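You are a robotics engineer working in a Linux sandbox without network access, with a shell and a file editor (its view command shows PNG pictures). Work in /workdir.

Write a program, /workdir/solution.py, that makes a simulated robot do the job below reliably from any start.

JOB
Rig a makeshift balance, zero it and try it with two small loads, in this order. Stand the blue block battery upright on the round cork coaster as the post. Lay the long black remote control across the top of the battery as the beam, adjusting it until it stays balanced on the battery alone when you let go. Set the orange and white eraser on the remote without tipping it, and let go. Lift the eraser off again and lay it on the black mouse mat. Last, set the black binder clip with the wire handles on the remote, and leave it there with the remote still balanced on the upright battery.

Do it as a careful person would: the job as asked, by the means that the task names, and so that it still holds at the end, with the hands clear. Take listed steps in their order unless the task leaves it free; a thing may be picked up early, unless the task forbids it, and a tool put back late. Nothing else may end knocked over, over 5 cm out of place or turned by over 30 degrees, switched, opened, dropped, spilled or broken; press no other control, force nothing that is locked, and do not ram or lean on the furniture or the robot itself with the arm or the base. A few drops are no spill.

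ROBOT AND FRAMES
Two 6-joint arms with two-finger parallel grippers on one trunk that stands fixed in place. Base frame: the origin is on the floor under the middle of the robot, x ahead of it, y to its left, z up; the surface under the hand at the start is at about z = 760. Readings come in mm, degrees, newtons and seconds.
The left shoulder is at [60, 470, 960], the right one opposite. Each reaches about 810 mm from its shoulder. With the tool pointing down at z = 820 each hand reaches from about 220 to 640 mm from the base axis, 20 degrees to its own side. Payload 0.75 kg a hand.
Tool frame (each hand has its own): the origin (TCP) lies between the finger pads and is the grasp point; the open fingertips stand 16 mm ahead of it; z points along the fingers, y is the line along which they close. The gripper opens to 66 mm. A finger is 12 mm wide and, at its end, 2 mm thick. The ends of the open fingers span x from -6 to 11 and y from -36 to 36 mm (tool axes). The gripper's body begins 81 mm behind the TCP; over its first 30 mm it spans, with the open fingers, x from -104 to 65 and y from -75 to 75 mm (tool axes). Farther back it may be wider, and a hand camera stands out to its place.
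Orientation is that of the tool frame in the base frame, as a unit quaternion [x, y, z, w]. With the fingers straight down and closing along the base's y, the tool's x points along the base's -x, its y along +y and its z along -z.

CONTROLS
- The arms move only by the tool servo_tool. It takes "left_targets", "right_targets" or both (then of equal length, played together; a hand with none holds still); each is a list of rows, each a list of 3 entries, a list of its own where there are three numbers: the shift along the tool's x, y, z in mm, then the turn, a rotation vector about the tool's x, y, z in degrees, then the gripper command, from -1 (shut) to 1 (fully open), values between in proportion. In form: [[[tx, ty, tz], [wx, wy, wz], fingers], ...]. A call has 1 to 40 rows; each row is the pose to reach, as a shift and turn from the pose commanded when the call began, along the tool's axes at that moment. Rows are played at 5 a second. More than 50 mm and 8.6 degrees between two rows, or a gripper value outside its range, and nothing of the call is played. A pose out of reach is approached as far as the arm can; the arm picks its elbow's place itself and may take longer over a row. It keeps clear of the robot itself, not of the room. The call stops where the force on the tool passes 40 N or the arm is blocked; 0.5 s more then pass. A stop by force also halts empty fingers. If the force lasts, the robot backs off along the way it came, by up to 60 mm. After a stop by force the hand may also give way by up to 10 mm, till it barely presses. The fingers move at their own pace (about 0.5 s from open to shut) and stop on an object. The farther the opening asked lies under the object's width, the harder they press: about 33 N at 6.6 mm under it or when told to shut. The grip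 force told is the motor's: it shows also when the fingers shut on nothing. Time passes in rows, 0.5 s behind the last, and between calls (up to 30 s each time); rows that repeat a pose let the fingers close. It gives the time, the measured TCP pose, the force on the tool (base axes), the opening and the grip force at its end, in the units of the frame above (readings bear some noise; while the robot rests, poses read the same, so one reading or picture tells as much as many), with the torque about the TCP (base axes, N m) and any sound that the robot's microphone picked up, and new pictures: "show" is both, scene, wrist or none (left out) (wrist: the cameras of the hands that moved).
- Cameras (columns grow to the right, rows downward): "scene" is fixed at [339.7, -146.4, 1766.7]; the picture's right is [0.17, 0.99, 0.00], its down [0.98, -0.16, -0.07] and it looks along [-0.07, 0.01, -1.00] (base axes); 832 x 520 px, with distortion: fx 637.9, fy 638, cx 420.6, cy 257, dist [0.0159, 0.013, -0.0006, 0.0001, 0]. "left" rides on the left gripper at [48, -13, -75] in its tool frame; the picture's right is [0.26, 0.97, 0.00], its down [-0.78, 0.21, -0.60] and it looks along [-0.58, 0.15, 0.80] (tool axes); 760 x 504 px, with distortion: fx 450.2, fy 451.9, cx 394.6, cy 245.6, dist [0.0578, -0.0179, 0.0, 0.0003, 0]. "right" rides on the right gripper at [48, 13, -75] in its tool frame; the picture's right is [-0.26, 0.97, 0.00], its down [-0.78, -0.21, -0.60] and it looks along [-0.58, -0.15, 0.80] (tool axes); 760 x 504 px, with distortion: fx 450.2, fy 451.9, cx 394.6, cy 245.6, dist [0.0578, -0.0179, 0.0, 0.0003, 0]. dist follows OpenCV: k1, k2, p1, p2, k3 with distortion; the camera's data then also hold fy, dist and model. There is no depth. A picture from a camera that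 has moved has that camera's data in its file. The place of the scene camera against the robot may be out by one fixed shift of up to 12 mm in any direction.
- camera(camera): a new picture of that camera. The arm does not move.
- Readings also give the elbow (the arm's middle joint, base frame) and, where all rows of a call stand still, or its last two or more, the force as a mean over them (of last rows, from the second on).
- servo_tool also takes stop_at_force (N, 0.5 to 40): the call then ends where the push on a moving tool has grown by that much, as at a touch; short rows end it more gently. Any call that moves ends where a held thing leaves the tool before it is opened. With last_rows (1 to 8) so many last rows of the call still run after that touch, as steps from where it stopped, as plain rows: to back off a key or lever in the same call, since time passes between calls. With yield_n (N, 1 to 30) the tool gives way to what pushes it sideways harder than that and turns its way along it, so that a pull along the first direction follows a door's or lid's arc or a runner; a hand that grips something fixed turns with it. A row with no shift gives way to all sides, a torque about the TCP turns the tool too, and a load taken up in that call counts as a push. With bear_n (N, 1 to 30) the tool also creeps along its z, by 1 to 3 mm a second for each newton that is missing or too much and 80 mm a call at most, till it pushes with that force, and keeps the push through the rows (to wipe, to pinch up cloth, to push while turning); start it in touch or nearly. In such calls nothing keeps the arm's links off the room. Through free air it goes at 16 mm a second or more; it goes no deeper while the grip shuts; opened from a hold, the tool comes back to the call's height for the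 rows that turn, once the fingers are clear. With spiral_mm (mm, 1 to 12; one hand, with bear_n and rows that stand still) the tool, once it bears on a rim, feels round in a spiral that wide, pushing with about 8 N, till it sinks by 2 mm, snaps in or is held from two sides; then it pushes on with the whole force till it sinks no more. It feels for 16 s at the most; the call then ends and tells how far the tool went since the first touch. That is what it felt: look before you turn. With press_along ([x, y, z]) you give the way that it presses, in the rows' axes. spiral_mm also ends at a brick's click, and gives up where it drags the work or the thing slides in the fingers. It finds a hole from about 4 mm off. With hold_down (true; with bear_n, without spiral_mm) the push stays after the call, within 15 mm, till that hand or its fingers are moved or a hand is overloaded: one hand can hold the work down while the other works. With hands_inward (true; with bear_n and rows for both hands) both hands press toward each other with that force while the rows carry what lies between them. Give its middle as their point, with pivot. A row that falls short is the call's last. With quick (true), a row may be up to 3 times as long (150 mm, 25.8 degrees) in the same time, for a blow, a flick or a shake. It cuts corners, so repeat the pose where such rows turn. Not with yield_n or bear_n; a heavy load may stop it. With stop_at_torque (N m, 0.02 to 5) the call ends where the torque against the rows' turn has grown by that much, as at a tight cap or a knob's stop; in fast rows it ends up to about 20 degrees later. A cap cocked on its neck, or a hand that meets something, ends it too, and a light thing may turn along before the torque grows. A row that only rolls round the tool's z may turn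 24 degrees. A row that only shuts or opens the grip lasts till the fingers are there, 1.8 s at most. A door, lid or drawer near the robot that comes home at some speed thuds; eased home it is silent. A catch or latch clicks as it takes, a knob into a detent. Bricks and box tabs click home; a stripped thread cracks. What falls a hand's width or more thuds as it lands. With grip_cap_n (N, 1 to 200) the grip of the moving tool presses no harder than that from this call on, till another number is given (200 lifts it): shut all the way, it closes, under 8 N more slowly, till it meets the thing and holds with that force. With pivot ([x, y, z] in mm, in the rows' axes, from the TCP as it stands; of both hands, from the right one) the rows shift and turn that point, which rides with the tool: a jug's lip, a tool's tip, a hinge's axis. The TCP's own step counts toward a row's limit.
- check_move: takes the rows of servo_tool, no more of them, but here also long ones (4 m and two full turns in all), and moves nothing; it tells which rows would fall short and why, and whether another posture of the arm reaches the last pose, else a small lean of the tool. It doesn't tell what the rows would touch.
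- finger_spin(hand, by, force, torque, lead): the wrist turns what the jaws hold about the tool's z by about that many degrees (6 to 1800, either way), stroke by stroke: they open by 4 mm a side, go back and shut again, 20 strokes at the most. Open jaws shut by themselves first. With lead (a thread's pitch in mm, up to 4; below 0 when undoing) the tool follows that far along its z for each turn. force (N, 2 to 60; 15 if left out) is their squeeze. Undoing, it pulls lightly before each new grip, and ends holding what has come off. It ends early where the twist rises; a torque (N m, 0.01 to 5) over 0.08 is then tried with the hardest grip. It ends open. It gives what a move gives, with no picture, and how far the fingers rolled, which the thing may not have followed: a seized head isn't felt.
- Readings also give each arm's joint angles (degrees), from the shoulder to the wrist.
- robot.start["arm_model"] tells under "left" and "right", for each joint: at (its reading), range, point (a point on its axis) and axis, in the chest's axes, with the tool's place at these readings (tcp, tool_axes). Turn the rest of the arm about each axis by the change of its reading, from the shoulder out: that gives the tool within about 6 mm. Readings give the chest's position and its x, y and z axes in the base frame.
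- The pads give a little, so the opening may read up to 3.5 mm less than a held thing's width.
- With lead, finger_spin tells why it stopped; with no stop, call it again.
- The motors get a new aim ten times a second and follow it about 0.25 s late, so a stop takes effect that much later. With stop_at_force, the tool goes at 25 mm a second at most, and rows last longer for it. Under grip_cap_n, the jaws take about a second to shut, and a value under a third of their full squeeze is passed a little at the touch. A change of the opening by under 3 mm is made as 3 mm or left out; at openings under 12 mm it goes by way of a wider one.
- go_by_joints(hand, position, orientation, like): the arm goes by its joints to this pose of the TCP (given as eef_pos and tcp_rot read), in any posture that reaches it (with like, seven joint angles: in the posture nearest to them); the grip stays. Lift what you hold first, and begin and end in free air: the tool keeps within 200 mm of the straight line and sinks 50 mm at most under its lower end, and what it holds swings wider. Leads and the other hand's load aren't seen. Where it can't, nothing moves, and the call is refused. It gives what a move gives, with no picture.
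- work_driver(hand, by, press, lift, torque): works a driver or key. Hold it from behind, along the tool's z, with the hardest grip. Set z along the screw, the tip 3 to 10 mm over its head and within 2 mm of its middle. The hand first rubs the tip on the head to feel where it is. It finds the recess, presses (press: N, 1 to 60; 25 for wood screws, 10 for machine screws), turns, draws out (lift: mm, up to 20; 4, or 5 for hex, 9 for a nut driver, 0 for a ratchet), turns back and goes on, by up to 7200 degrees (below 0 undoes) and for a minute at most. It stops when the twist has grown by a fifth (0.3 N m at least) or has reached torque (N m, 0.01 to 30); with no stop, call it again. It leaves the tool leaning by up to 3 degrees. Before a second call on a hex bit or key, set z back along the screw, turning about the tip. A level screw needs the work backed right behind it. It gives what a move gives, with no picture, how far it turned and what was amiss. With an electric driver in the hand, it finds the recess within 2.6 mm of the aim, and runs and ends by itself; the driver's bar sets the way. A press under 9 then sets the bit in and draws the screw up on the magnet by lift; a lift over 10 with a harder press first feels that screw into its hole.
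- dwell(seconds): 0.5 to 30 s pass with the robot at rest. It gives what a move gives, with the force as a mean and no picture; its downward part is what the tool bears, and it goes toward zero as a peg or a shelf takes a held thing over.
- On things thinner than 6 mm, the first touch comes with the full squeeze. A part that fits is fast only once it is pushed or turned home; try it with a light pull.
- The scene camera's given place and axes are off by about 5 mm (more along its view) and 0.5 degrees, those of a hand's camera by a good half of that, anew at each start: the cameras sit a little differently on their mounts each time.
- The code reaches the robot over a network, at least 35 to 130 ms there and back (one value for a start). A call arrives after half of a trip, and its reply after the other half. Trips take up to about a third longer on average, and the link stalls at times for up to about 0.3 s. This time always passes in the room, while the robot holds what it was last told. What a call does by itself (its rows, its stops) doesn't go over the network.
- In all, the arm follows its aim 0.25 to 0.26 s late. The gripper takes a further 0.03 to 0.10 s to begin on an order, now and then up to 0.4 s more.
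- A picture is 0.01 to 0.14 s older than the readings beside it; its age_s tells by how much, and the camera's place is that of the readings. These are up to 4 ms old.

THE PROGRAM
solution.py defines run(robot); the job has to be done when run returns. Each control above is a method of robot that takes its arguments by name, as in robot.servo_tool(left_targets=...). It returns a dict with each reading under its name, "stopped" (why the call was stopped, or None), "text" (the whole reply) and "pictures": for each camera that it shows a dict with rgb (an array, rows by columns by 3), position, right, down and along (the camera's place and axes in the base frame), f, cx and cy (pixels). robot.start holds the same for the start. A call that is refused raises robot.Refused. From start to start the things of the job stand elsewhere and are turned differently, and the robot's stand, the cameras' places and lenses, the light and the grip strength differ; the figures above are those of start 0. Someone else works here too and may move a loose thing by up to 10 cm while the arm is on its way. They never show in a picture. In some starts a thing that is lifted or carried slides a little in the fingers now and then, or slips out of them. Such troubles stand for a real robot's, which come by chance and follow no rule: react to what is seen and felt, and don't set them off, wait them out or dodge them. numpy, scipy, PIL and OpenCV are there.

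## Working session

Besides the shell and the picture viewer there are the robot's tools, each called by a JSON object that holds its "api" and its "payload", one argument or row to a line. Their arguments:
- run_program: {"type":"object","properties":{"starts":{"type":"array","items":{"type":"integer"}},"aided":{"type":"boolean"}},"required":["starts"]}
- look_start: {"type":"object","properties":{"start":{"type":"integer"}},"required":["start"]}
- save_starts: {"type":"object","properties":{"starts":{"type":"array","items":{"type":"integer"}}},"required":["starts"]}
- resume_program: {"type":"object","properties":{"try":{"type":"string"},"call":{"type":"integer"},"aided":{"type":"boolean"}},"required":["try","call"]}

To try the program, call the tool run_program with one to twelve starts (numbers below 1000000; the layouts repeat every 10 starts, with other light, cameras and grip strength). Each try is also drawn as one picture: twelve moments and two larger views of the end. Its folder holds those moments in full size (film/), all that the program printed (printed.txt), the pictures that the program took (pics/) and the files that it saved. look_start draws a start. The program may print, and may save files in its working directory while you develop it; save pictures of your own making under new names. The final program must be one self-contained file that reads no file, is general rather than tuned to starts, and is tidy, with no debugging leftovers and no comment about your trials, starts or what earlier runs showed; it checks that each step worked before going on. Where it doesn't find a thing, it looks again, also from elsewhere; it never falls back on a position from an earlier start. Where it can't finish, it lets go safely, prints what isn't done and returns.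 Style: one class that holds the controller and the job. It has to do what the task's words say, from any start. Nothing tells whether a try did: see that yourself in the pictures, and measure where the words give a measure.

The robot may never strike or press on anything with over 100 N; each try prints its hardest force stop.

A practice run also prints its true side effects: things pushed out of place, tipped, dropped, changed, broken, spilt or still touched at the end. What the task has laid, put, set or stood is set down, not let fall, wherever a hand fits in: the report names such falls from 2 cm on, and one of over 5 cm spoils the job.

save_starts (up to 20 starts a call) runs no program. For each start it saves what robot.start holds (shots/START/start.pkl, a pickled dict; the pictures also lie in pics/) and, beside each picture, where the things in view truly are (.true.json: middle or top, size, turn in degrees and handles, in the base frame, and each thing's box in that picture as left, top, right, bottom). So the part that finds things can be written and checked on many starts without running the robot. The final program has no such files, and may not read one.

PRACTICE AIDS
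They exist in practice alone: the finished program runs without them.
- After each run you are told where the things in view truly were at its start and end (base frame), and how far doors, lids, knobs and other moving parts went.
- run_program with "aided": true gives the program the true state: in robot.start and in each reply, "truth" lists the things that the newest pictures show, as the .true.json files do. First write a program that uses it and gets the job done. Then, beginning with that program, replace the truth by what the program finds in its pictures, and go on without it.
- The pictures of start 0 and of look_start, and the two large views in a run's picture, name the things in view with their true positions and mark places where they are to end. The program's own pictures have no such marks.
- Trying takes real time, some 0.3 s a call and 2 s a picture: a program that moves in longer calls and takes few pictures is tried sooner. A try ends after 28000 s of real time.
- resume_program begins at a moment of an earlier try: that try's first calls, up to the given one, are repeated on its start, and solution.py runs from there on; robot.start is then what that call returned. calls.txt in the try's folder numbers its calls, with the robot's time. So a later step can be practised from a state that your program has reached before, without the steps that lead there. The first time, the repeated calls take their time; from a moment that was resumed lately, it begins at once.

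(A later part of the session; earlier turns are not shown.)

```bash
cd /workdir && cat src/p2_ctl.py src/p3_move.py
```

```text
    # ------------------------------------------------------------ arm model

    def new_arm(self, name, start):
        """An arm's geometry and state. While it has a load, hold is the load's pose in the hand's frame."""
        model, chest = start['arm_model'][name], np.array(start['chest position'])
        points = np.array(model['point'])[JOINTS] + chest
        arm = Record(name=name, points=points, axes=unit(np.array(model['axis'], float)[JOINTS]),
                     zero=np.array(model['at'])[JOINTS], limits=np.array(model['range'])[JOINTS].T, shoulder=points[1],
                     home=from_axes(model['tcp'] + chest, model['tool_axes']),
                     errors=np.zeros(len(ARM_SPREAD)), opening=66, load=None, hold=None,
                     lead={side: BAND_MIDDLE + side * BAND_HALF for side in (-1, 1)})
        self.take_readings(arm, start)
        arm.command, arm.aim = arm.tool, arm.q
        arm.mount = inv(arm.tool) @ self.camera_as_given(start['pictures'][name])
        arm.fingers = inv(arm.mount) @ TOOL_TO_HAND
        return arm

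    def take_readings(self, arm, reply):
        axes = Rotation.from_quat(reply[arm.name + '_tcp_rot']).as_matrix().T
        arm.tool = from_axes(reply[arm.name + '_eef_pos'], axes)
        arm.q = self.solve(arm, arm.tool, np.array(reply[arm.name + '_joint angles'])[JOINTS])
        arm.gap = reply[arm.name + '_finger_gap']
        if arm.load:
            arm.load.pose = self.hand(arm) @ arm.hold

    @staticmethod
    def chain(arm, q):
        """The tool's pose at these joint angles, and how each joint moves it."""
        pose, motions = np.eye(4), []
        for point, axis, angle in zip(arm.points, arm.axes, q - arm.zero):
            turned = pose[:3, :3] @ axis
            motions.append(np.r_[np.cross(place(pose, point), turned) * RAD, turned])
            pose = pose @ frame(point, axis * angle) @ frame(-point)
        return pose @ arm.home, np.array(motions).T

    def solve(self, arm, tool, q):
        """The joint angles near q that bring the tool to a pose."""
        for _ in range(30):
            pose, motions = self.chain(arm, q)
            miss = numbers(inv(pose) @ tool)
            if norm(miss) < 1e-3:
                break
            slopes = np.linalg.solve(adjoint(pose), motions)
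            step = np.linalg.solve(slopes.T @ slopes + 1e-4 * np.eye(6), slopes.T @ miss)
            q = q + step / max(1, abs(step).max() / 15)
        return q

    @staticmethod
    def base_of(arm):
        return frame(arm.shoulder) @ small(arm.errors[6:12]) @ frame(-arm.shoulder)

    def camera_at(self, arm, q):
        """Where the hand's camera truly is, and how that changes with the arm's errors."""
        tool, motions = self.chain(arm, q + arm.errors[:6])
        camera = self.base_of(arm) @ tool @ arm.mount @ small(arm.errors[12:])
        return camera, np.c_[motions, adjoint(frame(arm.shoulder)), adjoint(camera)]

    def hand(self, arm):
        return self.camera_at(arm, arm.q)[0] @ arm.fingers

    def joints_for(self, arm, hand, near):
        tool = inv(self.base_of(arm)) @ hand @ inv(arm.mount @ small(arm.errors[12:]) @ arm.fingers)
        return self.solve(arm, tool, near + arm.errors[:6]) - arm.errors[:6]

    # ------------------------------------------------------------ pictures

    @staticmethod
    def camera_as_given(picture):
        return from_axes(picture['position'], [picture[axis] for axis in ('right', 'down', 'along')])

    def look(self, arm=None):
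        """A new view from a hand's camera, or else from the scene camera."""
        name = arm.name if arm else 'scene'
        return self.view_of(self.robot.camera(camera=name)['pictures'][name], arm)

    def view_of(self, picture, arm):
        """A picture with its camera's calibrated pose, and with the fingers marked as hiding their part of it."""
        rgb = picture['rgb'].astype(np.float32)
        view = Record(rgb=rgb, free=all_free(rgb), arm=arm, pose=self.camera_as_given(picture),
                      focal=np.array([picture['f'], picture['fy']]), distortion=picture['dist'],
                      centre=np.array([picture['cx'], picture['cy']]))
        if arm:
            view.q, view.pose = arm.q, self.camera_at(arm, arm.q)[0]
            for line in finger_lines(arm.gap):
                near, corner, other, far = project(view, place(arm.fingers, line))
                ends = [tip + 1000 * unit(end - tip) for tip, end in ((corner, near), (other, far))]
                view = without(view, [corner, other, *ends, sum(ends) - corner])
        return view

    # ------------------------------------------------------------ calibration

    def survey(self):
        """Finds the things, and learns where each hand truly is from views of the mat and the coaster."""
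        self.survey_views = []
        self.clear_hands()
        for arm in (None, self.right, self.left):
            view = self.look(arm)
            _, self.mat.pose = search(view, self.mat, DESK_MIDDLE, 300)[0]
            score, self.coaster.pose = search(view, self.coaster, top_of(self.mat), 180)[0]
            if score > 0.6:
                break
        else:
            raise RuntimeError('the mouse mat and the coaster were not found')
        self.mat.pose = facing(self.mat.pose[:3, 3], wrap(heading_of(self.mat.pose), 180))
        self.remote.pose = self.likeliest(view, self.remote, DESK_MIDDLE, 300)
        for thing in (self.battery, self.eraser, self.clip):
            thing.pose = self.likeliest(view, thing, top_of(self.mat), 160)
        for arm, side in ((self.left, -1), (self.right, 1)):
            point, views = self.coaster.pose[:3, 3], []
            inward = unit(top_of(self.mat) - point)
            for swing, lean, distance, shift in SURVEY:
                heading = self.outward(arm, point) + side * swing
                self.travel(arm, self.vantage(arm, point + shift * inward, heading, lean, distance))
                views.append(self.look(arm))
                self.add_survey_view(views[-1])
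            if sum(view.arm is arm for view in self.survey_views) < 5:
                raise RuntimeError(f'the views of the {arm.name} hand do not agree')
            self.fit_fingers(arm, views)
            self.rest(arm)
        self.calibrated = True
        for load in (self.clip, self.eraser):
            self.locate(self.right, load)

    def add_survey_view(self, view):
        """Calibrates with one more view, and leaves it out again if it does not fit."""
        before = view.arm.errors, self.mat.pose, self.coaster.pose
        view.slack = np.zeros(6)
        if not any(other.arm is view.arm for other in self.survey_views):
            shift = self.coaster.pose - search(view, self.coaster, self.coaster.pose[:3, 3], 80)[0][1]
            view.slack[:3] = shift[:3, 3] @ view.pose[:3, :3]
        self.survey_views.append(view)
        for reach in (30, 20, 12, 6, 3, 3):
            self.calibrate(reach)
        if min(share(view, mark, mark.pose) for mark in (self.mat, self.coaster)) < 0.4:
            self.survey_views.pop()
            view.arm.errors, self.mat.pose, self.coaster.pose = before

    def calibrate(self, newest_reach):
        """One step of fitting both arms' errors, the mat and the coaster to all survey views."""
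        views, marks, size = self.survey_views, (self.mat, self.coaster), len(ARM_SPREAD)
        spread = np.r_[ARM_SPREAD, ARM_SPREAD, MARK_SPREAD, MARK_SPREAD, np.tile(VIEW_SPREAD, len(views))]
        misses, scales, rows = [], [], []
        for index, view in enumerate(views):
            camera, motions = self.camera_at(view.arm, view.q)
            view.pose = camera @ small(view.slack)
            reach = newest_reach if view is views[-1] else 4
            for k, mark in enumerate(marks):
                miss, slopes, _ = match_edges(view, mark.edges[0], mark.pose, reach)
                by_camera = -slopes @ inv(adjoint(mark.pose))
                row = np.zeros((len(miss), len(spread)))
                row[:, size * (view.arm is self.right):][:, :size] = by_camera @ motions
                row[:, 2 * size + 6 * k:][:, :6] = slopes
                row[:, 2 * size + 12 + 6 * index:][:, :6] = by_camera @ adjoint(view.pose)
                misses.extend(miss)
                scales.extend([reach / 6] * len(miss))
                rows.append(row)
        drift = np.concatenate([arm.errors for arm in self.arms] + [np.zeros(12)] + [view.slack for view in views])
        step = robust_step(np.array(misses), np.vstack(rows), np.array(scales), drift, spread)
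        for arm, change in zip(self.arms, step[:2 * size].reshape(2, -1)):
            arm.errors = arm.errors + change
        changes = step[2 * size:].reshape(-1, 6)
        for mark, change in zip(marks, changes):
            mark.pose = mark.pose @ small(change)
        for view, change in zip(views, changes[2:]):
            view.slack = view.slack + change
            view.pose = self.camera_at(view.arm, view.q)[0] @ small(view.slack)

    @staticmethod
    def fit_fingers(arm, views):
        """Finds the fingers in the camera's frame: they alone stay dark in all its pictures.

        A fit that needs them twisted has taken one of their edges for another.
        """
        rgb = np.max([view.rgb for view in views], axis=0)
        view = Record(**dict(vars(views[0]), rgb=rgb, free=all_free(rgb), pose=np.eye(4)))
        fingers = Record(edges=[finger_edges(arm.gap)], labels=[])
        fits = [fit(view, fingers, arm.fingers @ frame(shift), (4, 4, 4, 0.3, 0.3, 0.3), (35, 25, 15, 8, 4, 3))
                for shift in product((-5, 0, 5), repeat=3)]
        matched, pose = max(fits, key=lambda found: found[0] - 0.15 * abs(heading_of(inv(arm.fingers) @ found[1])))
        if matched < 0.45:
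            raise RuntimeError(f'the {arm.name} fingers were not found')
        arm.fingers = pose

    # ------------------------------------------------------------ choosing poses

    @staticmethod
    def outward(arm, position):
        away = position - arm.shoulder
        return np.arctan2(away[1], away[0]) / RAD

    @staticmethod
    def wrist(arm, hand):
        return place(hand @ inv(arm.home @ TOOL_TO_HAND), arm.points[4])

    def stretch(self, arm, hand):
        return norm(self.wrist(arm, hand) - arm.shoulder)

    def bend(self, arm, hand):
        """The angle between forearm and fingers: in all, and downward."""
        wrist, stretch = self.wrist(arm, hand), self.stretch(arm, hand)
        rise = np.arcsin((wrist - arm.shoulder)[2] / stretch) - np.arccos(min(stretch / ARM_LENGTH, 1))
        along, _, up = hand[:3, 2] @ facing(wrist, self.outward(arm, wrist), rise / RAD)[:3, :3]
        return np.arccos(-along) / RAD, np.arcsin(up) / RAD

    def obstacles(self, load):
        """The poses and boxes of all that stands on the desk, but for this thing."""
        return ([(self.mat.pose, box) for box in (KEYBOARD, KEYS, MOUSE)]
                + [(thing.pose, thing.box) for thing in self.things[2:] if thing is not load])

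    def leeway(self, arm, hand):
        """How far hand and forearm stay from the computer."""
        if self.mat.pose is None:
            return np.inf
        forearm = np.linspace(self.wrist(arm, hand), arm.shoulder, 20), 35
        return min(min(distances(centres, self.mat.pose, COMPUTER) - radii)
                   for centres, radii in (forearm, hand_balls(hand, 50)))

    def strain(self, arm, hand, load=None):
        """Zero for an easy pose of the hand. It grows with a long reach, an awkward wrist and things in the way."""
        balls = centres, radii = hand_balls(hand, load.size[1] + 14 if load else 66)
        bend, downward = self.bend(arm, hand)
        margins = [EASY_STRETCH - self.stretch(arm, hand), 2 * (bend - 20), 2 * (115 - bend), 2 * downward,
                   (45 - abs(wrap(heading_of(hand) - self.outward(arm, hand[:3, 3])))) / 4,
                   self.leeway(arm, hand) - 20, 3 * (min((centres[:, 2] - radii)[4:]) - DESK - 15)]
        margins += [3 * clearance(balls, pose, box) for pose, box in self.obstacles(load)]
        if load is not self.remote and rests_on(self.remote, self.battery):
            margins.append(clearance((centres[4:], radii[4:]), self.remote.pose, self.remote.box) - 2 * BEAM_MARGIN)
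        return (np.minimum(margins, 0) ** 2).sum()

    def at_height(self, arm, hand, height):
        """The pose at this height over another, drawn in toward the shoulder if the arm would be too short."""
        hand = raised(hand, height - hand[2, 3])
        inward = unit((arm.shoulder - self.wrist(arm, hand)) * (1, 1, 0))
        return frame(inward * max(0, self.stretch(arm, hand) + 5 - FULL_STRETCH)) @ hand

    def vantage(self, arm, point, heading, lean, distance):
        """An easy pose of the hand, near this heading and lean, from which a point shows between the fingertips."""
        back = frame(distance * unit(inv(arm.fingers)[:3, 3]))
        choices = [(facing(point, heading + swing, other) @ back, abs(swing) + abs(other - lean))
                   for swing, other in product(range(-60, 61, 15), range(0, 46, 5))]
        return min(choices, key=lambda choice: self.strain(arm, choice[0]) + choice[1])[0]

    def plan(self, arm, thing, targets):
        """The easiest way to take a thing to one of the targets: its cost, the hand's pose on it, and the target."""
        choices = []
        offsets = range(-45, 46, 15) if thing is self.remote else [0]
        for offset, turn, lean in product(offsets, (0, 180), range(-45, 46, 3)):
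            grip = facing((offset, 0, thing.grip), turn, lean)
            cost = 250 * bool(offset) + 3 * abs(offset) + abs(lean - 15) + self.strain(arm, thing.pose @ grip, thing)
            choices += [(cost + self.strain(arm, target @ grip, thing), grip, target) for target in targets]
        return min(choices, key=lambda choice: choice[0])

    # ------------------------------------------------------------ motion

    def play(self, arm, aims, **options):
        """Plays joint aims as rows of the tool. Gives whether all were within reach."""
        for first in range(0, len(aims), 40):
            part = aims[first:first + 40]
            poses = [self.chain(arm, aim)[0] for aim in part]
            changes = [numbers(inv(arm.command) @ pose).tolist() for pose in poses]
            rows = [[change[:3], change[3:], arm.opening / 33 - 1] for change in changes]
            reply = self.robot.servo_tool(**{arm.name + '_targets': rows}, **options)
            for each in self.arms:
                self.take_readings(each, reply)
            if reply['stopped'] or 'out of reach' in reply['text']:
                arm.command, arm.aim = arm.tool, arm.q
                if reply['stopped']:
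                    raise RuntimeError(reply['stopped'])
                return False
            arm.command, arm.aim = poses[-1], part[-1]
        return True

    def way_to(self, arm, goal, pace):
        """The hand's poses on the way to a goal.

        It turns by way of facing outward. It goes straight, or in a bow if the computer is too near.
        """
        start, outward = self.hand(arm), self.outward(arm, goal[:3, 3])
        shift = (goal - start)[:3, 3]
        swing = wrap(heading_of(goal) - outward) - wrap(heading_of(start) - outward)
        turn = numbers(inv(start) @ frame(turn=(0, 0, -swing)) @ goal)[3:]
        needed = min(self.leeway(arm, start), self.leeway(arm, goal), 20) - 5
        for bow in range(0, 121, 20):
            count = int(1.6 * max(norm(shift) + 3 * bow, 4 * (abs(swing) + norm(turn))) / pace) + 1
            way = [frame(start[:3, 3] + shift * part + (0, bow * np.sin(np.pi * part), 0), (0, 0, swing * part))
                   @ frame(-start[:3, 3]) @ start @ frame(turn=turn * part)
                   for part in (1 - np.cos(np.linspace(0, np.pi, count + 1)[1:])) / 2]
            if min(self.leeway(arm, hand) for hand in way) > needed:
                return way
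        raise RuntimeError(f'the computer is in the way of the {arm.name} hand')

    def move(self, arm, goal, pace):
        """Goes directly to a pose of the hand.

        While a joint moves, its aim leads by the edge of its friction band. At the end the aim
        returns to the band's middle, and the miss teaches where that edge lies.
        """
        path = [arm.q]
        for hand in self.way_to(arm, goal, pace):
            path.append(self.joints_for(arm, hand, path[-1]))
        path = np.array(path)
        if self.stretch(arm, goal) > FULL_STRETCH or (np.clip(path[-1], *arm.limits) != path[-1]).any():
            raise RuntimeError(f'the {arm.name} arm cannot reach that pose')
        moving, rising = np.ptp(path, axis=0) > 0.03, np.diff(path, axis=0) > 0
        leads = np.where(moving, np.where(rising, arm.lead[1], arm.lead[-1]), arm.aim - arm.q)
        middle = (arm.lead[1] + arm.lead[-1]) / 2
        aims = [arm.q + middle + 0.8 * (leads[0] - middle), *(path[1:] + leads)]
        reached = self.play(arm, aims + [aims[-1]] * 2 + [path[-1] + np.where(moving, middle, leads[-1])])
        if norm(self.miss(arm, goal)) > 30:
            raise RuntimeError(f'the {arm.name} arm fell short')
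        short = (path[-1] - arm.q) * moving * reached * BAND_LEARNING
        for side in (-1, 1):
            lead = arm.lead[side] + short * np.where(rising[-1] == (side > 0), 1, BAND_SHARING)
            arm.lead[side] = np.clip(lead, BAND_MIDDLE - BAND_HALF - 1, BAND_MIDDLE + BAND_HALF + 1)

    def follow_drift(self, arm):
        """Rows are relative, so the command drifts. In free air that shows as a shift of the bands."""
        shift = (arm.lead[1] + arm.lead[-1]) / 2 - BAND_MIDDLE
        drift = shift - np.clip(shift, -0.6, 0.6)
        arm.lead = {side: lead - drift for side, lead in arm.lead.items()}
        arm.aim = arm.aim - drift
        arm.command = self.chain(arm, arm.aim)[0]

    def clear_height(self, arm, way, lowest):
        """The least height, from lowest on, at which hand and load clear all that lies under these poses."""
        heights, lattice = [lowest], place(arm.hold, filling(arm.load.box, 8))
        for hand, (pose, box) in product(way, self.obstacles(arm.load)):
            centres, radii = hand_balls(hand, arm.gap)
            centres, radii = np.vstack([centres, place(hand, lattice)]), np.pad(radii, (0, len(lattice)))
            over = distances(centres * (1, 1, 0), facing((*pose[:2, 3], 0), heading_of(pose)), box) < radii + 12
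            top = place(pose, filling(box, 2))[:, 2].max()
            heights.extend(top + 14 + hand[2, 3] - (centres[:, 2] - radii)[over])
        return max(heights)

    def carrying_height(self, arm, goal):
        return self.clear_height(arm, self.way_to(arm, goal, 25), max(self.hand(arm)[2, 3], goal[2, 3]))

    def travel(self, arm, goal):
        """Goes to a pose of the hand: up first and down last, and over all things."""
        start, pace = self.hand(arm), 10 if arm.load else 22
        if norm((goal - start)[:2, 3]) > 25 or norm(numbers(inv(start) @ goal)[3:]) > 30:
            height = self.carrying_height(arm, goal) if arm.load else CRUISE
            for end in (start, goal):
                if end[2, 3] < height - 5:
                    self.move(arm, self.at_height(arm, end, height), pace)
            self.follow_drift(arm)
        self.move(arm, goal, pace)

    def rest(self, arm):
        """Takes a hand out of the way. Until it is known where the computer stands, it draws straight back first."""
        arm.opening = 66
        ahead = (self.hand(arm) - REST[arm.name])[0, 3] - 25
        if self.mat.pose is None and ahead > 5:
            self.move(arm, frame((-ahead, 0, 0)) @ self.hand(arm), 22)
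        if norm((self.hand(arm) - REST[arm.name])[:3, 3]) > 20:
            self.travel(arm, REST[arm.name])

    def miss(self, arm, goal):
        """How far the hand is from a pose: ahead, sideways and upward."""
        return (self.hand(arm) - goal)[:3, 3] @ facing((0, 0, 0), heading_of(goal))[:3, :3]

    def settle(self, arm, goal, tolerance):
        """Corrects the hand's pose until it is within the tolerance."""
        for _ in range(15):
            if norm(numbers(inv(goal) @ self.hand(arm))[3:]) < 0.7 and (abs(self.miss(arm, goal)) < tolerance).all():
                return
            self.move(arm, goal, 6)
            if norm(self.miss(arm, goal)) > 10:
                raise RuntimeError(f'something holds the {arm.name} hand up')

    def set_fingers(self, arm, opening, **options):
        arm.opening = opening
        self.play(arm, [arm.aim] * 7, **options)

    def shoulder_way(self, arm):
        """How the fingertips shift for each degree that the shoulder lets the arm down."""
        motion = self.chain(arm, arm.q)[1] @ SHOULDER
        return motion[:3] + np.cross(motion[3:] * RAD, self.hand(arm)[:3, 3])

    @staticmethod
    def push(arm):
        """How many degrees the shoulder's aim lies beyond its friction band, downward."""
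        return (arm.aim - arm.q - arm.lead[1]) @ SHOULDER

    def lower_to_touch(self, arm, goal):
        """Lets the shoulder down by a millimetre at a time until hand or load touch, then eases off."""
        aim = arm.aim - (self.push(arm) + 0.25) * SHOULDER
        heights = [self.miss(arm, goal)[2]]
        while heights[-1] > -8:
            aim = aim - SHOULDER / self.shoulder_way(arm)[2]
            self.play(arm, [aim])
            heights.append(self.miss(arm, goal)[2])
            patience = 5 if heights[-1] < 1.2 else 11
            if self.push(arm) > 1.1 or len(heights) >= patience and heights[-patience] - heights[-1] < 0.7:
                break
        self.play(arm, [aim - max(0.9, self.push(arm) + 0.4) * SHOULDER] * 2)
```

```bash
cd /workdir && cat src/p4_job.py
```

```text
    # ------------------------------------------------------------ finding things

    def grounded(self, thing, pose):
        """A level pose on the desk, the mat or the coaster, whichever lies under this one."""
        height = DESK
        if (abs(place(inv(self.mat.pose), pose[:3, 3])[:2]) < self.mat.size[:2] / 2).all():
            height += self.mat.top
        if thing is not self.coaster and norm((pose - self.coaster.pose)[:2, 3]) < self.coaster.size[0] / 2:
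            height += self.coaster.top
        return facing((*pose[:2, 3], height), heading_of(pose))

    def uncovered(self, view, thing, pose):
        """The view without the things that lie higher than this one."""
        for other in self.things[2:]:
            if other is not thing and other.pose[2, 3] > pose[2, 3] + 5:
                view = without_box(view, other.pose, other.box)
        return view

    def likeliest(self, view, thing, centre, radius):
        """A thing's likeliest pose in a view from afar, with the clutter left out."""
        for box in CLUTTER:
            view = without_box(view, self.mat.pose, box)
        return search(view, thing, centre, radius)[0][1]

    def room_at(self, thing, points):
        """How far points lie from the nearest thing that is neither this one nor the mat."""
        return np.min([distances(points, other.pose, other.box) for other in self.things[1:] if other is not thing], 0)

    def could_rest(self, thing, posture, pose):
        """Whether a thing could stay in this pose: level, or leaning from the ground on another thing.

        Clutter is easily taken for a thing, unless that has labels.
        """
        if posture.labels:
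            return True
        if min(distances(pose[:3, 3], self.mat.pose, box) for box in CLUTTER) < 5:
            return False
        points = place(pose, filling(posture.box, 3))
        height, propped = points[:, 2].min() - DESK, self.room_at(thing, points).min() < 10
        if tilt_of(pose) < 10:
            return -5 < height < 13 or height > 45 and propped
        return -5 < height < 13 and tilt_of(pose) < 35 and propped

    def fit_at_rest(self, view, thing, posture, starts, *limits):
        """The best fit from these starts in which the thing could rest."""
        fits = [fit(view, posture, start, *limits) for start in starts]
        _, pose = max(fits, key=lambda found: found[0] * self.could_rest(thing, posture, found[1]))
        matched, pose = refine(view, posture, pose)
        return matched * self.could_rest(thing, posture, pose), pose

    def fit_level(self, view, thing, posture, near, radius):
        """The best fit of a thing that lies level, on the ground or as high as it was."""
        ground = self.grounded(thing, near)
        found = search(view, posture, ground[:3, 3], radius)[:6]
        found += search(view, posture, found[0][1][:3, 3], 25)[:4]
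        starts = [self.grounded(thing, pose) for _, pose in found]
        if near[2, 3] > ground[2, 3] + 20:
            starts += [near] + [pose for _, pose in search(view, posture, near[:3, 3], radius)[:4]]
        return self.fit_at_rest(view, thing, posture, starts, LYING)

    def fit_leaning(self, view, thing, posture, near, radius):
        """The best fit of a thing that leans on something. Being freer, it has to match better."""
        ground = self.grounded(thing, near)
        leans = [(0, 0), (-25, 0), (25, 0), (0, -12), (0, 12), (0, -24), (0, 24)]
        tilts = [frame((0, 0, 4 + np.abs(lean) @ posture.size[1::-1] * RAD / 2), (*lean, 0)) for lean in leans]
        starts = [pose for tilt in tilts for _, pose in search(view, posture, ground[:3, 3], radius, tilt)[:4]]
        matched, pose = self.fit_at_rest(view, thing, posture, starts, LEANING, (20, 12, 7, 4, 3))
        return matched * (matched > 0.67), pose

    def spot(self, view, thing, near, radius):
        """Whether the view shows a thing within radius of a pose. If so, its pose and posture are taken over."""
        view = self.uncovered(view, thing, near)
        for method in (self.fit_level, self.fit_leaning):
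            fits = [(*method(view, thing, posture, near, radius), posture) for posture in thing.postures]
            matched, pose, posture = max(fits, key=lambda found: found[0] - found[2].enough + 0.1 * (found is fits[0]))
            if matched > posture.enough:
                vars(thing).update(vars(posture), pose=pose)
                return True
        return False

    def still_there(self, view, thing, within=5):
        """Whether the view shows a thing near its last pose. If so, the new pose is taken over."""
        view = self.uncovered(view, thing, thing.pose)
        matched, pose = refine(view, thing, thing.pose)
        matched = max(matched, fit(view, thing, pose, MISJUDGED, (4, 3, 3))[0])
        if matched < thing.least or norm((pose - thing.pose)[:3, 3]) > within:
            return False
        thing.pose = pose
        return True

    def guesses(self, thing):
        """Where to look for a thing, and from how far aside: at its last place, then farther afield."""
        yield thing.pose, 0
        yield thing.pose, 30
        for arm in self.arms:
            self.rest(arm)
        ground = self.grounded(thing, thing.pose)
        yield self.likeliest(self.look(), thing, ground[:3, 3], 200), -20
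        for centre, way in product((ground, self.mat.pose), range(0, 360, 60)):
            yield facing(centre[:3, 3], way) @ frame((90, 0, 0)), 0

    def overlook(self, arm, thing, point, swing=0):
        """A pose of the hand from which all of a thing shows, if it lies at this point."""
        return self.vantage(arm, point, self.outward(arm, point) + swing, 5, 120 + 0.4 * thing.size[0])

    def locate(self, arm, thing):
        """Finds a thing with a hand's camera, and goes on until it has seen it from close by."""
        for guess, swing in self.guesses(thing):
            arm.opening = 66
            for _ in range(3):
                point = guess[:3, 3]
                goal = self.overlook(arm, thing, point, swing)
                if self.strain(arm, goal) > 400:
                    break
                self.travel(arm, goal)
                if not self.spot(self.look(arm), thing, guess, 110):
                    break
                guess = thing.pose
                if norm(guess[:3, 3] - point) < 30:
                    return
        raise RuntimeError(f'the {thing.name} was not found')

    # ------------------------------------------------------------ taking and setting down

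    def reach_for(self, arm, thing, grip):
        """Brings the open fingers round a thing, and sees to it that it is between them."""
        clear = thing.top - thing.grip
        arm.opening = thing.size[1] + 14
        above = [thing.pose @ raised(grip, clear + 20, back) for back in (18, 12, 6)]
        self.travel(arm, max(above, key=lambda hand: min(self.leeway(arm, hand), 9)))
        if self.still_there(self.look(arm), thing, 10):
            for height, tolerance in ((clear + 8, (2.5, 1.5, 3)), (5, (2, 1, 2)), (0, (1.5, 0.6, 0.8))):
                self.settle(arm, thing.pose @ raised(grip, height), tolerance)
            if self.still_there(self.look(arm), thing, 4):
                return
        raise RuntimeError(f'the {thing.name} is not where it was')

    def pinch(self, thing, grip):
        """How far the ends of the open fingers would reach into what lies beside a thing."""
        ends = [part[:4] for part in hand_balls(thing.pose @ grip, thing.size[1] + 14)]
        return max(0, *(-clearance(ends, pose, box) for pose, box in self.obstacles(thing)))

    def make_room(self, arm, thing, grip):
        """A finger that has too little room comes down right beside the thing, which is then drawn into the open.

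        Gives whether that was done.
        """
        draw = min((0, -DRAW, DRAW), key=lambda y: self.pinch(thing, frame((0, y, 0)) @ grip) + bool(y))
        above = frame((0, draw / 3, thing.top - thing.grip + 3)) @ grip
        if not draw or self.strain(arm, thing.pose @ above, thing) > STRAIN_LIMIT:
            return False
        self.reach_for(arm, thing, above)
        for depth in (6, 11):
            self.move(arm, thing.pose @ raised(above, -depth), 6)
        self.set_fingers(arm, 0, grip_cap_n=thing.force)
        self.move(arm, thing.pose @ frame((0, draw * 2 / 3, -10)) @ above, 4)
        self.let_go(arm, thing)
        self.locate(arm, thing)
        return True

    def take(self, arm, thing, targets):
        """Picks a thing up in a way that suits one of the targets. Gives that target."""
        for _ in range(3):
            cost, grip, target = self.plan(arm, thing, targets)
            if not self.make_room(arm, thing, grip):
                break
        if cost > STRAIN_LIMIT:
            raise RuntimeError(f'the fingers cannot get at the {thing.name}')
        self.reach_for(arm, thing, grip)
        if thing is self.remote and thing.pose[2, 3] < DESK + 5:  # its round sides need the deepest hold
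            self.lower_to_touch(arm, thing.pose @ raised(grip, -3))
        self.set_fingers(arm, 0, grip_cap_n=thing.force + abs(grip[0, 3]) / 3)
        held = inv(self.hand(arm)) @ thing.pose
        pitch = np.arctan2(held[0, 2], held[2, 2]) / RAD
        arm.hold = frame(held[:3, 3] * (1, 0, 1), (0, pitch, 0)) @ frame(turn=(0, 0, 180 * (held[1, 1] < 0)))
        arm.load, thing.support = thing, None
        if thing.origin is None:
            thing.origin = thing.pose
        if not self.holds(arm):
            self.let_go(arm, thing)
            raise RuntimeError(f'the fingers did not close on the sides of the {thing.name}')
        self.move(arm, raised(self.hand(arm), HOVER), 5)
        self.check_load(arm)
        return target

    @staticmethod
    def holds(arm):
        return abs(arm.gap + 1 - arm.load.size[1]) < 3

    def check_load(self, arm):
        """Looks whether the load has slid in the fingers, and if so, how it lies in them now.

        The camera looks along the clip, so it cannot tell how far that has slid lengthwise.
        """
        load, view = arm.load, self.look(arm)
        if not self.holds(arm):
            raise RuntimeError(f'the {load.name} has slipped')
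        matched, pose = fit(view, load, load.pose, FAST)
        if norm((pose - load.pose)[:3, 3]) > 2:
            matched = share(view, load, load.pose)
        tips = frame(inv(arm.hold)[:3, 3])
        for spread in [SINKING] if load is self.clip else [SLIDING, PIVOTING]:
            shifts, pitches = ([0, -0.8 * free, 0.8 * free] if free > 1 else [0] for free in spread[::4])
            starts = [load.pose @ tips @ frame((x, 0, z), (0, pitch, 0)) @ inv(tips)
                      for x, z, pitch in product(shifts, (0, -4), pitches)]
            better, pose = best_fit(view, load, starts, spread)
            if better > matched + 0.15:
                matched, arm.hold, load.pose = better, inv(self.hand(arm)) @ pose, pose
        if matched < 0.8 * load.least:
            raise RuntimeError(f'the {load.name} has slid too far in the fingers')
        return view

    def check_load_and_support(self, arm, support):
        """Looks at the load in the fingers, and at what is to bear it."""
        view = self.check_load(arm)
        if support is self.mat:
            return
        if not self.still_there(view if arm is self.right else self.look(self.right), support):
            raise RuntimeError(f'the {support.name} has moved')

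    def over_beam(self, load):
        return rests_on(self.remote, self.battery) and norm((load.pose - self.remote.pose)[:2, 3]) < 25

    def bring(self, arm, target):
        """Carries the load low to just above a target: round the keyboard, and down as soon as it is off the beam."""
        lane, goal = place(self.mat.pose, LANE), raised(target, HOVER) @ inv(arm.hold)
        if arm is self.left and (arm.load.pose[1, 3] > lane[1]) != (target[1, 3] > lane[1]):
            hand = facing(lane, self.outward(arm, lane) + 180 * (arm.hold[1, 1] < 0)) @ inv(arm.hold)
            self.travel(arm, self.at_height(arm, hand, self.carrying_height(arm, hand)))
        elif arm is self.right and self.over_beam(arm.load) and target[2, 3] < self.remote.pose[2, 3]:
            hand = raised(self.hand(arm), 0, back=80)
            self.travel(arm, self.at_height(arm, hand, self.clear_height(arm, [hand], goal[2, 3])))
        self.travel(arm, goal)

    def set_down(self, arm, target, support, tolerance):
        """Lowers the load until the support bears it, and lets go if it is then at the target."""
        load, seat = arm.load, inv(support.pose) @ target
        for _ in range(5):
            self.bring(arm, target)
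            self.check_load_and_support(arm, support)
            if arm is self.right:
                target = support.pose @ seat
            goal, way = target @ inv(arm.hold), self.shoulder_way(arm)
            self.settle(arm, raised(goal, 8), (2, 1.5, 2))
            self.settle(arm, frame(way * 4 / way[2]) @ goal, (*tolerance, 1))
            self.lower_to_touch(arm, goal)
            self.check_load_and_support(arm, support)
            if (abs(self.miss(arm, target @ inv(arm.hold))) < (*2.5 * np.array(tolerance), 5)).all():
                self.let_go(arm, load)
                load.pose, load.support = raised(load.pose, target[2, 3] - load.pose[2, 3]), support
                return
        raise RuntimeError(f'the {load.name} could not be set down on the {support.name}')

    def let_go(self, arm, thing):
        """Opens the fingers a little, and lifts them straight up until they are clear."""
        arm.load = None
        self.set_fingers(arm, min(max(arm.gap, thing.size[1]) + 12, 66))
        self.move(arm, raised(self.hand(arm), thing.top - thing.grip + 20), 6)

    def clear_hands(self):
        """Puts down what a hand still holds, and takes both hands away."""
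        for arm in sorted(self.arms, key=lambda arm: bool(arm.load)):
            load = arm.load
            if load:
                self.set_fingers(arm, 0)
            if load and arm.gap > 3:
                target = min(self.parking(load), key=lambda pose: self.strain(arm, pose @ inv(arm.hold), load))
                self.bring(arm, target)
                self.move(arm, raised(target, 8) @ inv(arm.hold), 6)
                self.lower_to_touch(arm, target @ inv(arm.hold))
                self.let_go(arm, load)
            elif load:
                arm.load = None
                level = facing((*load.pose[:2, 3], top_of(self.remote)[2]), heading_of(load.pose))
                load.pose = level if self.over_beam(load) else self.grounded(load, load.pose)
            hand = self.hand(arm)
            self.move(arm, self.at_height(arm, hand, hand[2, 3] + np.clip(CRUISE - hand[2, 3], 0, 60)), 10)
            self.rest(arm)

    # ------------------------------------------------------------ putting things right

    def free_spot(self, thing):
        """A point on the near half of the mat, well away from all other things."""
        grid = np.array(list(product(range(-90, 1, 15), range(-45, 91, 15), [self.mat.top])))
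        spots = place(self.mat.pose, grid)
        return spots[(np.minimum(self.room_at(thing, spots), 70) - 0.1 * norm(grid, axis=1)).argmax()]

    def parking(self, thing):
        """Poses in which a thing is out of the way: the remote where it first lay, all else on the bare mat."""
        if thing is self.remote:
            return both_ways(thing.origin)
        poses = all_ways(self.free_spot(thing))
        rooms = [self.room_at(thing, place(pose, filling(thing.box, 4))).min() for pose in poses]
        return [pose for pose, room in zip(poses, rooms) if room >= min(max(rooms), 10)]

    def shift(self, arm, thing, targets):
        """Takes a thing to one of these places on the ground."""
        self.set_down(arm, self.take(arm, thing, targets), self.mat, (3, 3))

    def put_aside(self, thing):
        """Finds a thing that is in the way, and parks it."""
        arm, other = self.arms if thing is self.remote else self.arms[::-1]
        self.rest(other)
        self.locate(arm, thing)
        self.shift(arm, thing, self.parking(thing))
        self.rest(self.left)

    def raise_battery(self):
        """Lays the toppled battery on the bare mat with its terminals to the left, and stands it up from there."""
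        arm, battery, spot = self.right, self.battery, self.free_spot(self.battery)
        ready = facing(spot, self.outward(arm, spot) + 90)
        self.shift(arm, battery, both_ways(ready))
        self.locate(arm, battery)
        view = self.look(arm)
        battery.pose = max(both_ways(battery.pose), key=lambda pose: glint(view, battery, pose))
        if battery.pose[:3, 0] @ ready[:3, 0] < 0:
            self.shift(arm, battery, [ready])
        self.shift(arm, battery, [pose @ inv(battery.upright) for pose in both_ways(ready)])
        vars(battery).update(vars(BATTERY), pose=self.grounded(battery, battery.pose @ battery.upright))

    # ------------------------------------------------------------ the job

    @staticmethod
    def across(support):
        return both_ways(facing(top_of(support), heading_of(support.pose) + 90))

    def post_heading(self):
        """The battery's heading that puts its terminals in line with the left arm, which lays the beam."""
        return self.outward(self.left, self.coaster.pose[:3, 3]) + 90

    def stand_battery(self):
        """From a tight place, the battery is first taken out by its broad faces."""
        arm, battery = self.right, self.battery
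        self.locate(arm, self.coaster)
        self.locate(arm, battery)
        targets = both_ways(facing(top_of(self.coaster), self.post_heading()))
        if battery.upright is not None:
            self.raise_battery()
        elif self.plan(arm, battery, targets)[0] > 300:
            vars(battery).update(vars(TURNED_BATTERY), pose=battery.pose @ frame(turn=(0, 0, 90)))
            self.shift(arm, battery, self.parking(battery))
        else:
            self.set_down(arm, self.take(arm, battery, targets), self.coaster, (2, 2))

    def lay_remote(self):
        """The left hand measures the post from where it will lay the beam, while the right one keeps watch."""
        self.rest(self.right)
        _, grip, target = self.plan(self.left, self.remote, self.across(self.battery))
        middle = place(self.battery.pose, self.battery.size * (0, 0, 0.5))
        laying, aside = facing(middle, heading_of(target @ grip), tilt_of(grip)), inv(self.left.fingers)[1, 3]
        for distance in (55, 80, 110):
            self.travel(self.left, laying @ frame((-distance / 2, -aside, distance)))
            if self.still_there(self.look(self.left), self.battery, 10):
                break
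        else:
            raise RuntimeError('the left hand does not see the battery')
        self.locate(self.left, self.remote)
        target = self.take(self.left, self.remote, self.across(self.battery))
        self.bring(self.left, target)
        self.travel(self.right, self.vantage(self.right, middle, self.post_heading(), 35, 180))
        self.set_down(self.left, target, self.battery, (2, 0.5))
        self.rest(self.left)

    def move_load(self, load, targets, support, tolerance):
        """Takes a load to one of the targets. Where the beam bars the way to it, that comes off first."""
        self.locate(self.right, load)
        _, grip, _ = self.plan(self.right, load, targets)
        room = clearance(hand_balls(load.pose @ grip, load.size[1] + 14), self.remote.pose, self.remote.box)
        if load.pose[2, 3] < self.remote.pose[2, 3] and room < BEAM_MARGIN + DRAW * (self.pinch(load, grip) > 0):
            self.put_aside(self.remote)
            self.put_aside(load)
        else:
            self.set_down(self.right, self.take(self.right, load, targets), support, tolerance)

    def set_eraser(self):
        self.move_load(self.eraser, self.across(self.remote), self.remote, (1, 1.5))

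    def remove_eraser(self):
        self.move_load(self.eraser, self.parking(self.eraser), self.mat, (3, 3))

    def set_clip(self):
        self.move_load(self.clip, [pose @ CLIP_SEAT for pose in self.across(self.remote)], self.remote, (1, 1.5))

    def seen_on(self, thing, support):
        """Whether a thing was set down on a support, and is seen to be still there."""
        if thing.support is support:
            self.locate(self.right, thing)
            thing.support = support if rests_on(thing, support) else None
        return thing.support is support

    def progress(self):
        """How many steps are done, as the cameras show it now."""
        if not self.calibrated:
            return 0
        if not self.seen_on(self.remote, self.battery):
            self.clear_coaster()
            stands = self.seen_on(self.battery, self.coaster)
            return 2 if stands and abs(wrap(heading_of(self.battery.pose) - self.post_heading(), 180)) < 15 else 1
        self.eraser_tried = self.eraser_tried or self.seen_on(self.eraser, self.remote)
        if not self.eraser_tried:
            return 3
        if not self.seen_on(self.eraser, self.mat):
            return 4
        return 6 if self.seen_on(self.clip, self.remote) else 5

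    def post_stands(self):
        self.travel(self.right, self.overlook(self.right, self.battery, top_of(self.coaster)))
        return self.battery.support is self.coaster and self.still_there(self.look(self.right), self.battery)

    def clear_coaster(self):
        """With the beam down, the loads have to be tried anew, and what has fallen near the post has to go."""
        self.eraser_tried = False
        for load in (self.eraser, self.clip):
            if load.pose[2, 3] > DESK + 50:
                load.pose, load.support = self.grounded(load, load.pose), None
        for thing in (self.remote, self.eraser, self.clip):
            if thing.origin is not None:
                distance = distances(top_of(self.coaster), thing.pose, thing.box)
                if distance < 40 or thing is self.remote and distance < 110 and not self.post_stands():
                    self.put_aside(thing)

    def run(self):
        """Does the first step that is still open, until none is left or the setbacks do not end."""
        troubles = RuntimeError, ValueError, cv2.error, self.robot.Refused
        actions = [self.survey, self.stand_battery, self.lay_remote, self.set_eraser, self.remove_eraser, self.set_clip]
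        done = setbacks = 0
        for tried in range(TRIES + 1):
            try:
                if setbacks:
                    self.clear_hands()
                done = self.progress()
                if done == len(STEPS) or tried == TRIES or setbacks == SETBACKS_IN_A_ROW:
                    break
                actions[done]()
                setbacks = 0
            except troubles as trouble:
                print(f'Setback: {trouble}')
                setbacks += 1
                if setbacks > SETBACKS_IN_A_ROW:
                    break
        try:
            self.clear_hands()
        except troubles as trouble:
            print(f'The hands could not be taken away: {trouble}')
        print('The job is done.' if done == len(STEPS) else 'Not done: ' + '; '.join(STEPS[done:]) + '.')


def run(robot):
    BalanceJob(robot).run()
```

```bash
cd /workdir && cat $(ls src/p[0-9]*.py | LC_ALL=C sort) > solution.py && python3 -m py_compile solution.py && wc -l solution.py && awk 'length>120' solution.py | wc -l && (python3 -m pyflakes solution.py 2>&1 | head) ; grep -n -i -E "truth|open\(|pickle|debug|trial|start [0-9]|runs?/" solution.py; python3 - <<'E'
import ast,re
src=open('/workdir/solution.py').read()
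t=ast.parse(src)
names=[n.name for n in ast.walk(t) if isinstance(n,ast.FunctionDef)]
for n in t.body:
    if isinstance(n,ast.Assign):
        for x in ast.walk(n):
            if isinstance(x,ast.Name) and isinstance(x.ctx,ast.Store): names.append(x.id)
for n in names:
    if len(re.findall(r'\b'+n+r'\b',src))<2: print('unused',n)
E
cp solution.py dev/solution_v36_final.py; cat dev/ev.sh; sed -n 1,60p dev/proof.py
```

```text
1360 solution.py
0
python3.13: No module named pyflakes
unused __init__
#!/bin/bash
# events of a batch
for d in /workdir/runs/$1_*; do echo "== $(basename $d) $(grep -c PROGRESS $d/trace.txt) passes"; grep -E "EVENT|None|Error" $d/trace.txt | cut -c1-170 | head -${2:-12}; done
import sys,glob,json,cv2,numpy as np,os
sys.path.insert(0,'/workdir/dev'); from mont import mont
OFF={0:(0,0),3:(0,0),1:(0,50),4:(0,50),6:(0,50),2:(50,0),9:(50,0),5:(50,50),7:(50,50),8:(50,50)}
A=[];B=[]
for d in sorted(glob.glob('/workdir/runs/%s_*'%sys.argv[1])):
    n=int(d.split('start')[1]); P=np.array([430+OFF[n%10][0],-60+OFF[n%10][1],846.])
    best=None; fs=sorted(glob.glob(d+'/pics/*_right.png'),key=lambda f:int(os.path.basename(f).split('_')[0]))
    def cut(f):
        c=json.load(open(f[:-3]+'json')); v=P-np.array(c['position']); z=v@c['along']
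        u=np.array([v@c['right'],v@c['down']])/z*c['f']+[c['cx'],c['cy']]; return cv2.imread(f),u,z
    def tile(f,im,u):
        t=cv2.getRectSubPix(im,(340,260),tuple(map(float,u))); t=(255*(t/255)**.7).astype(np.uint8)
        cv2.putText(t,'%d %s'%(n,os.path.basename(f)[:-10]),(4,18),0,.6,(0,255,255),2); return t
    for f in fs[1:]:
        im,u,z=cut(f)
        if not(150<z<260 and 0<u[0]<760 and 0<u[1]<504): continue
        p=cv2.getRectSubPix(im,(70,70),tuple(map(float,u))).astype(float); o=((p[...,2]>1.7*p[...,1])&(p[...,2]>3*p[...,0])&(p[...,2]>110)).mean()
        if o>.1: best=(f,im,u)
    A.append(tile(*best) if best else np.zeros((260,340,3),np.uint8)); im,u,z=cut(fs[-1]); B.append(tile(fs[-1],im,u))
mont(A,'/workdir/pics/proofA.png',4); mont(B,'/workdir/pics/proofB.png',4)
```

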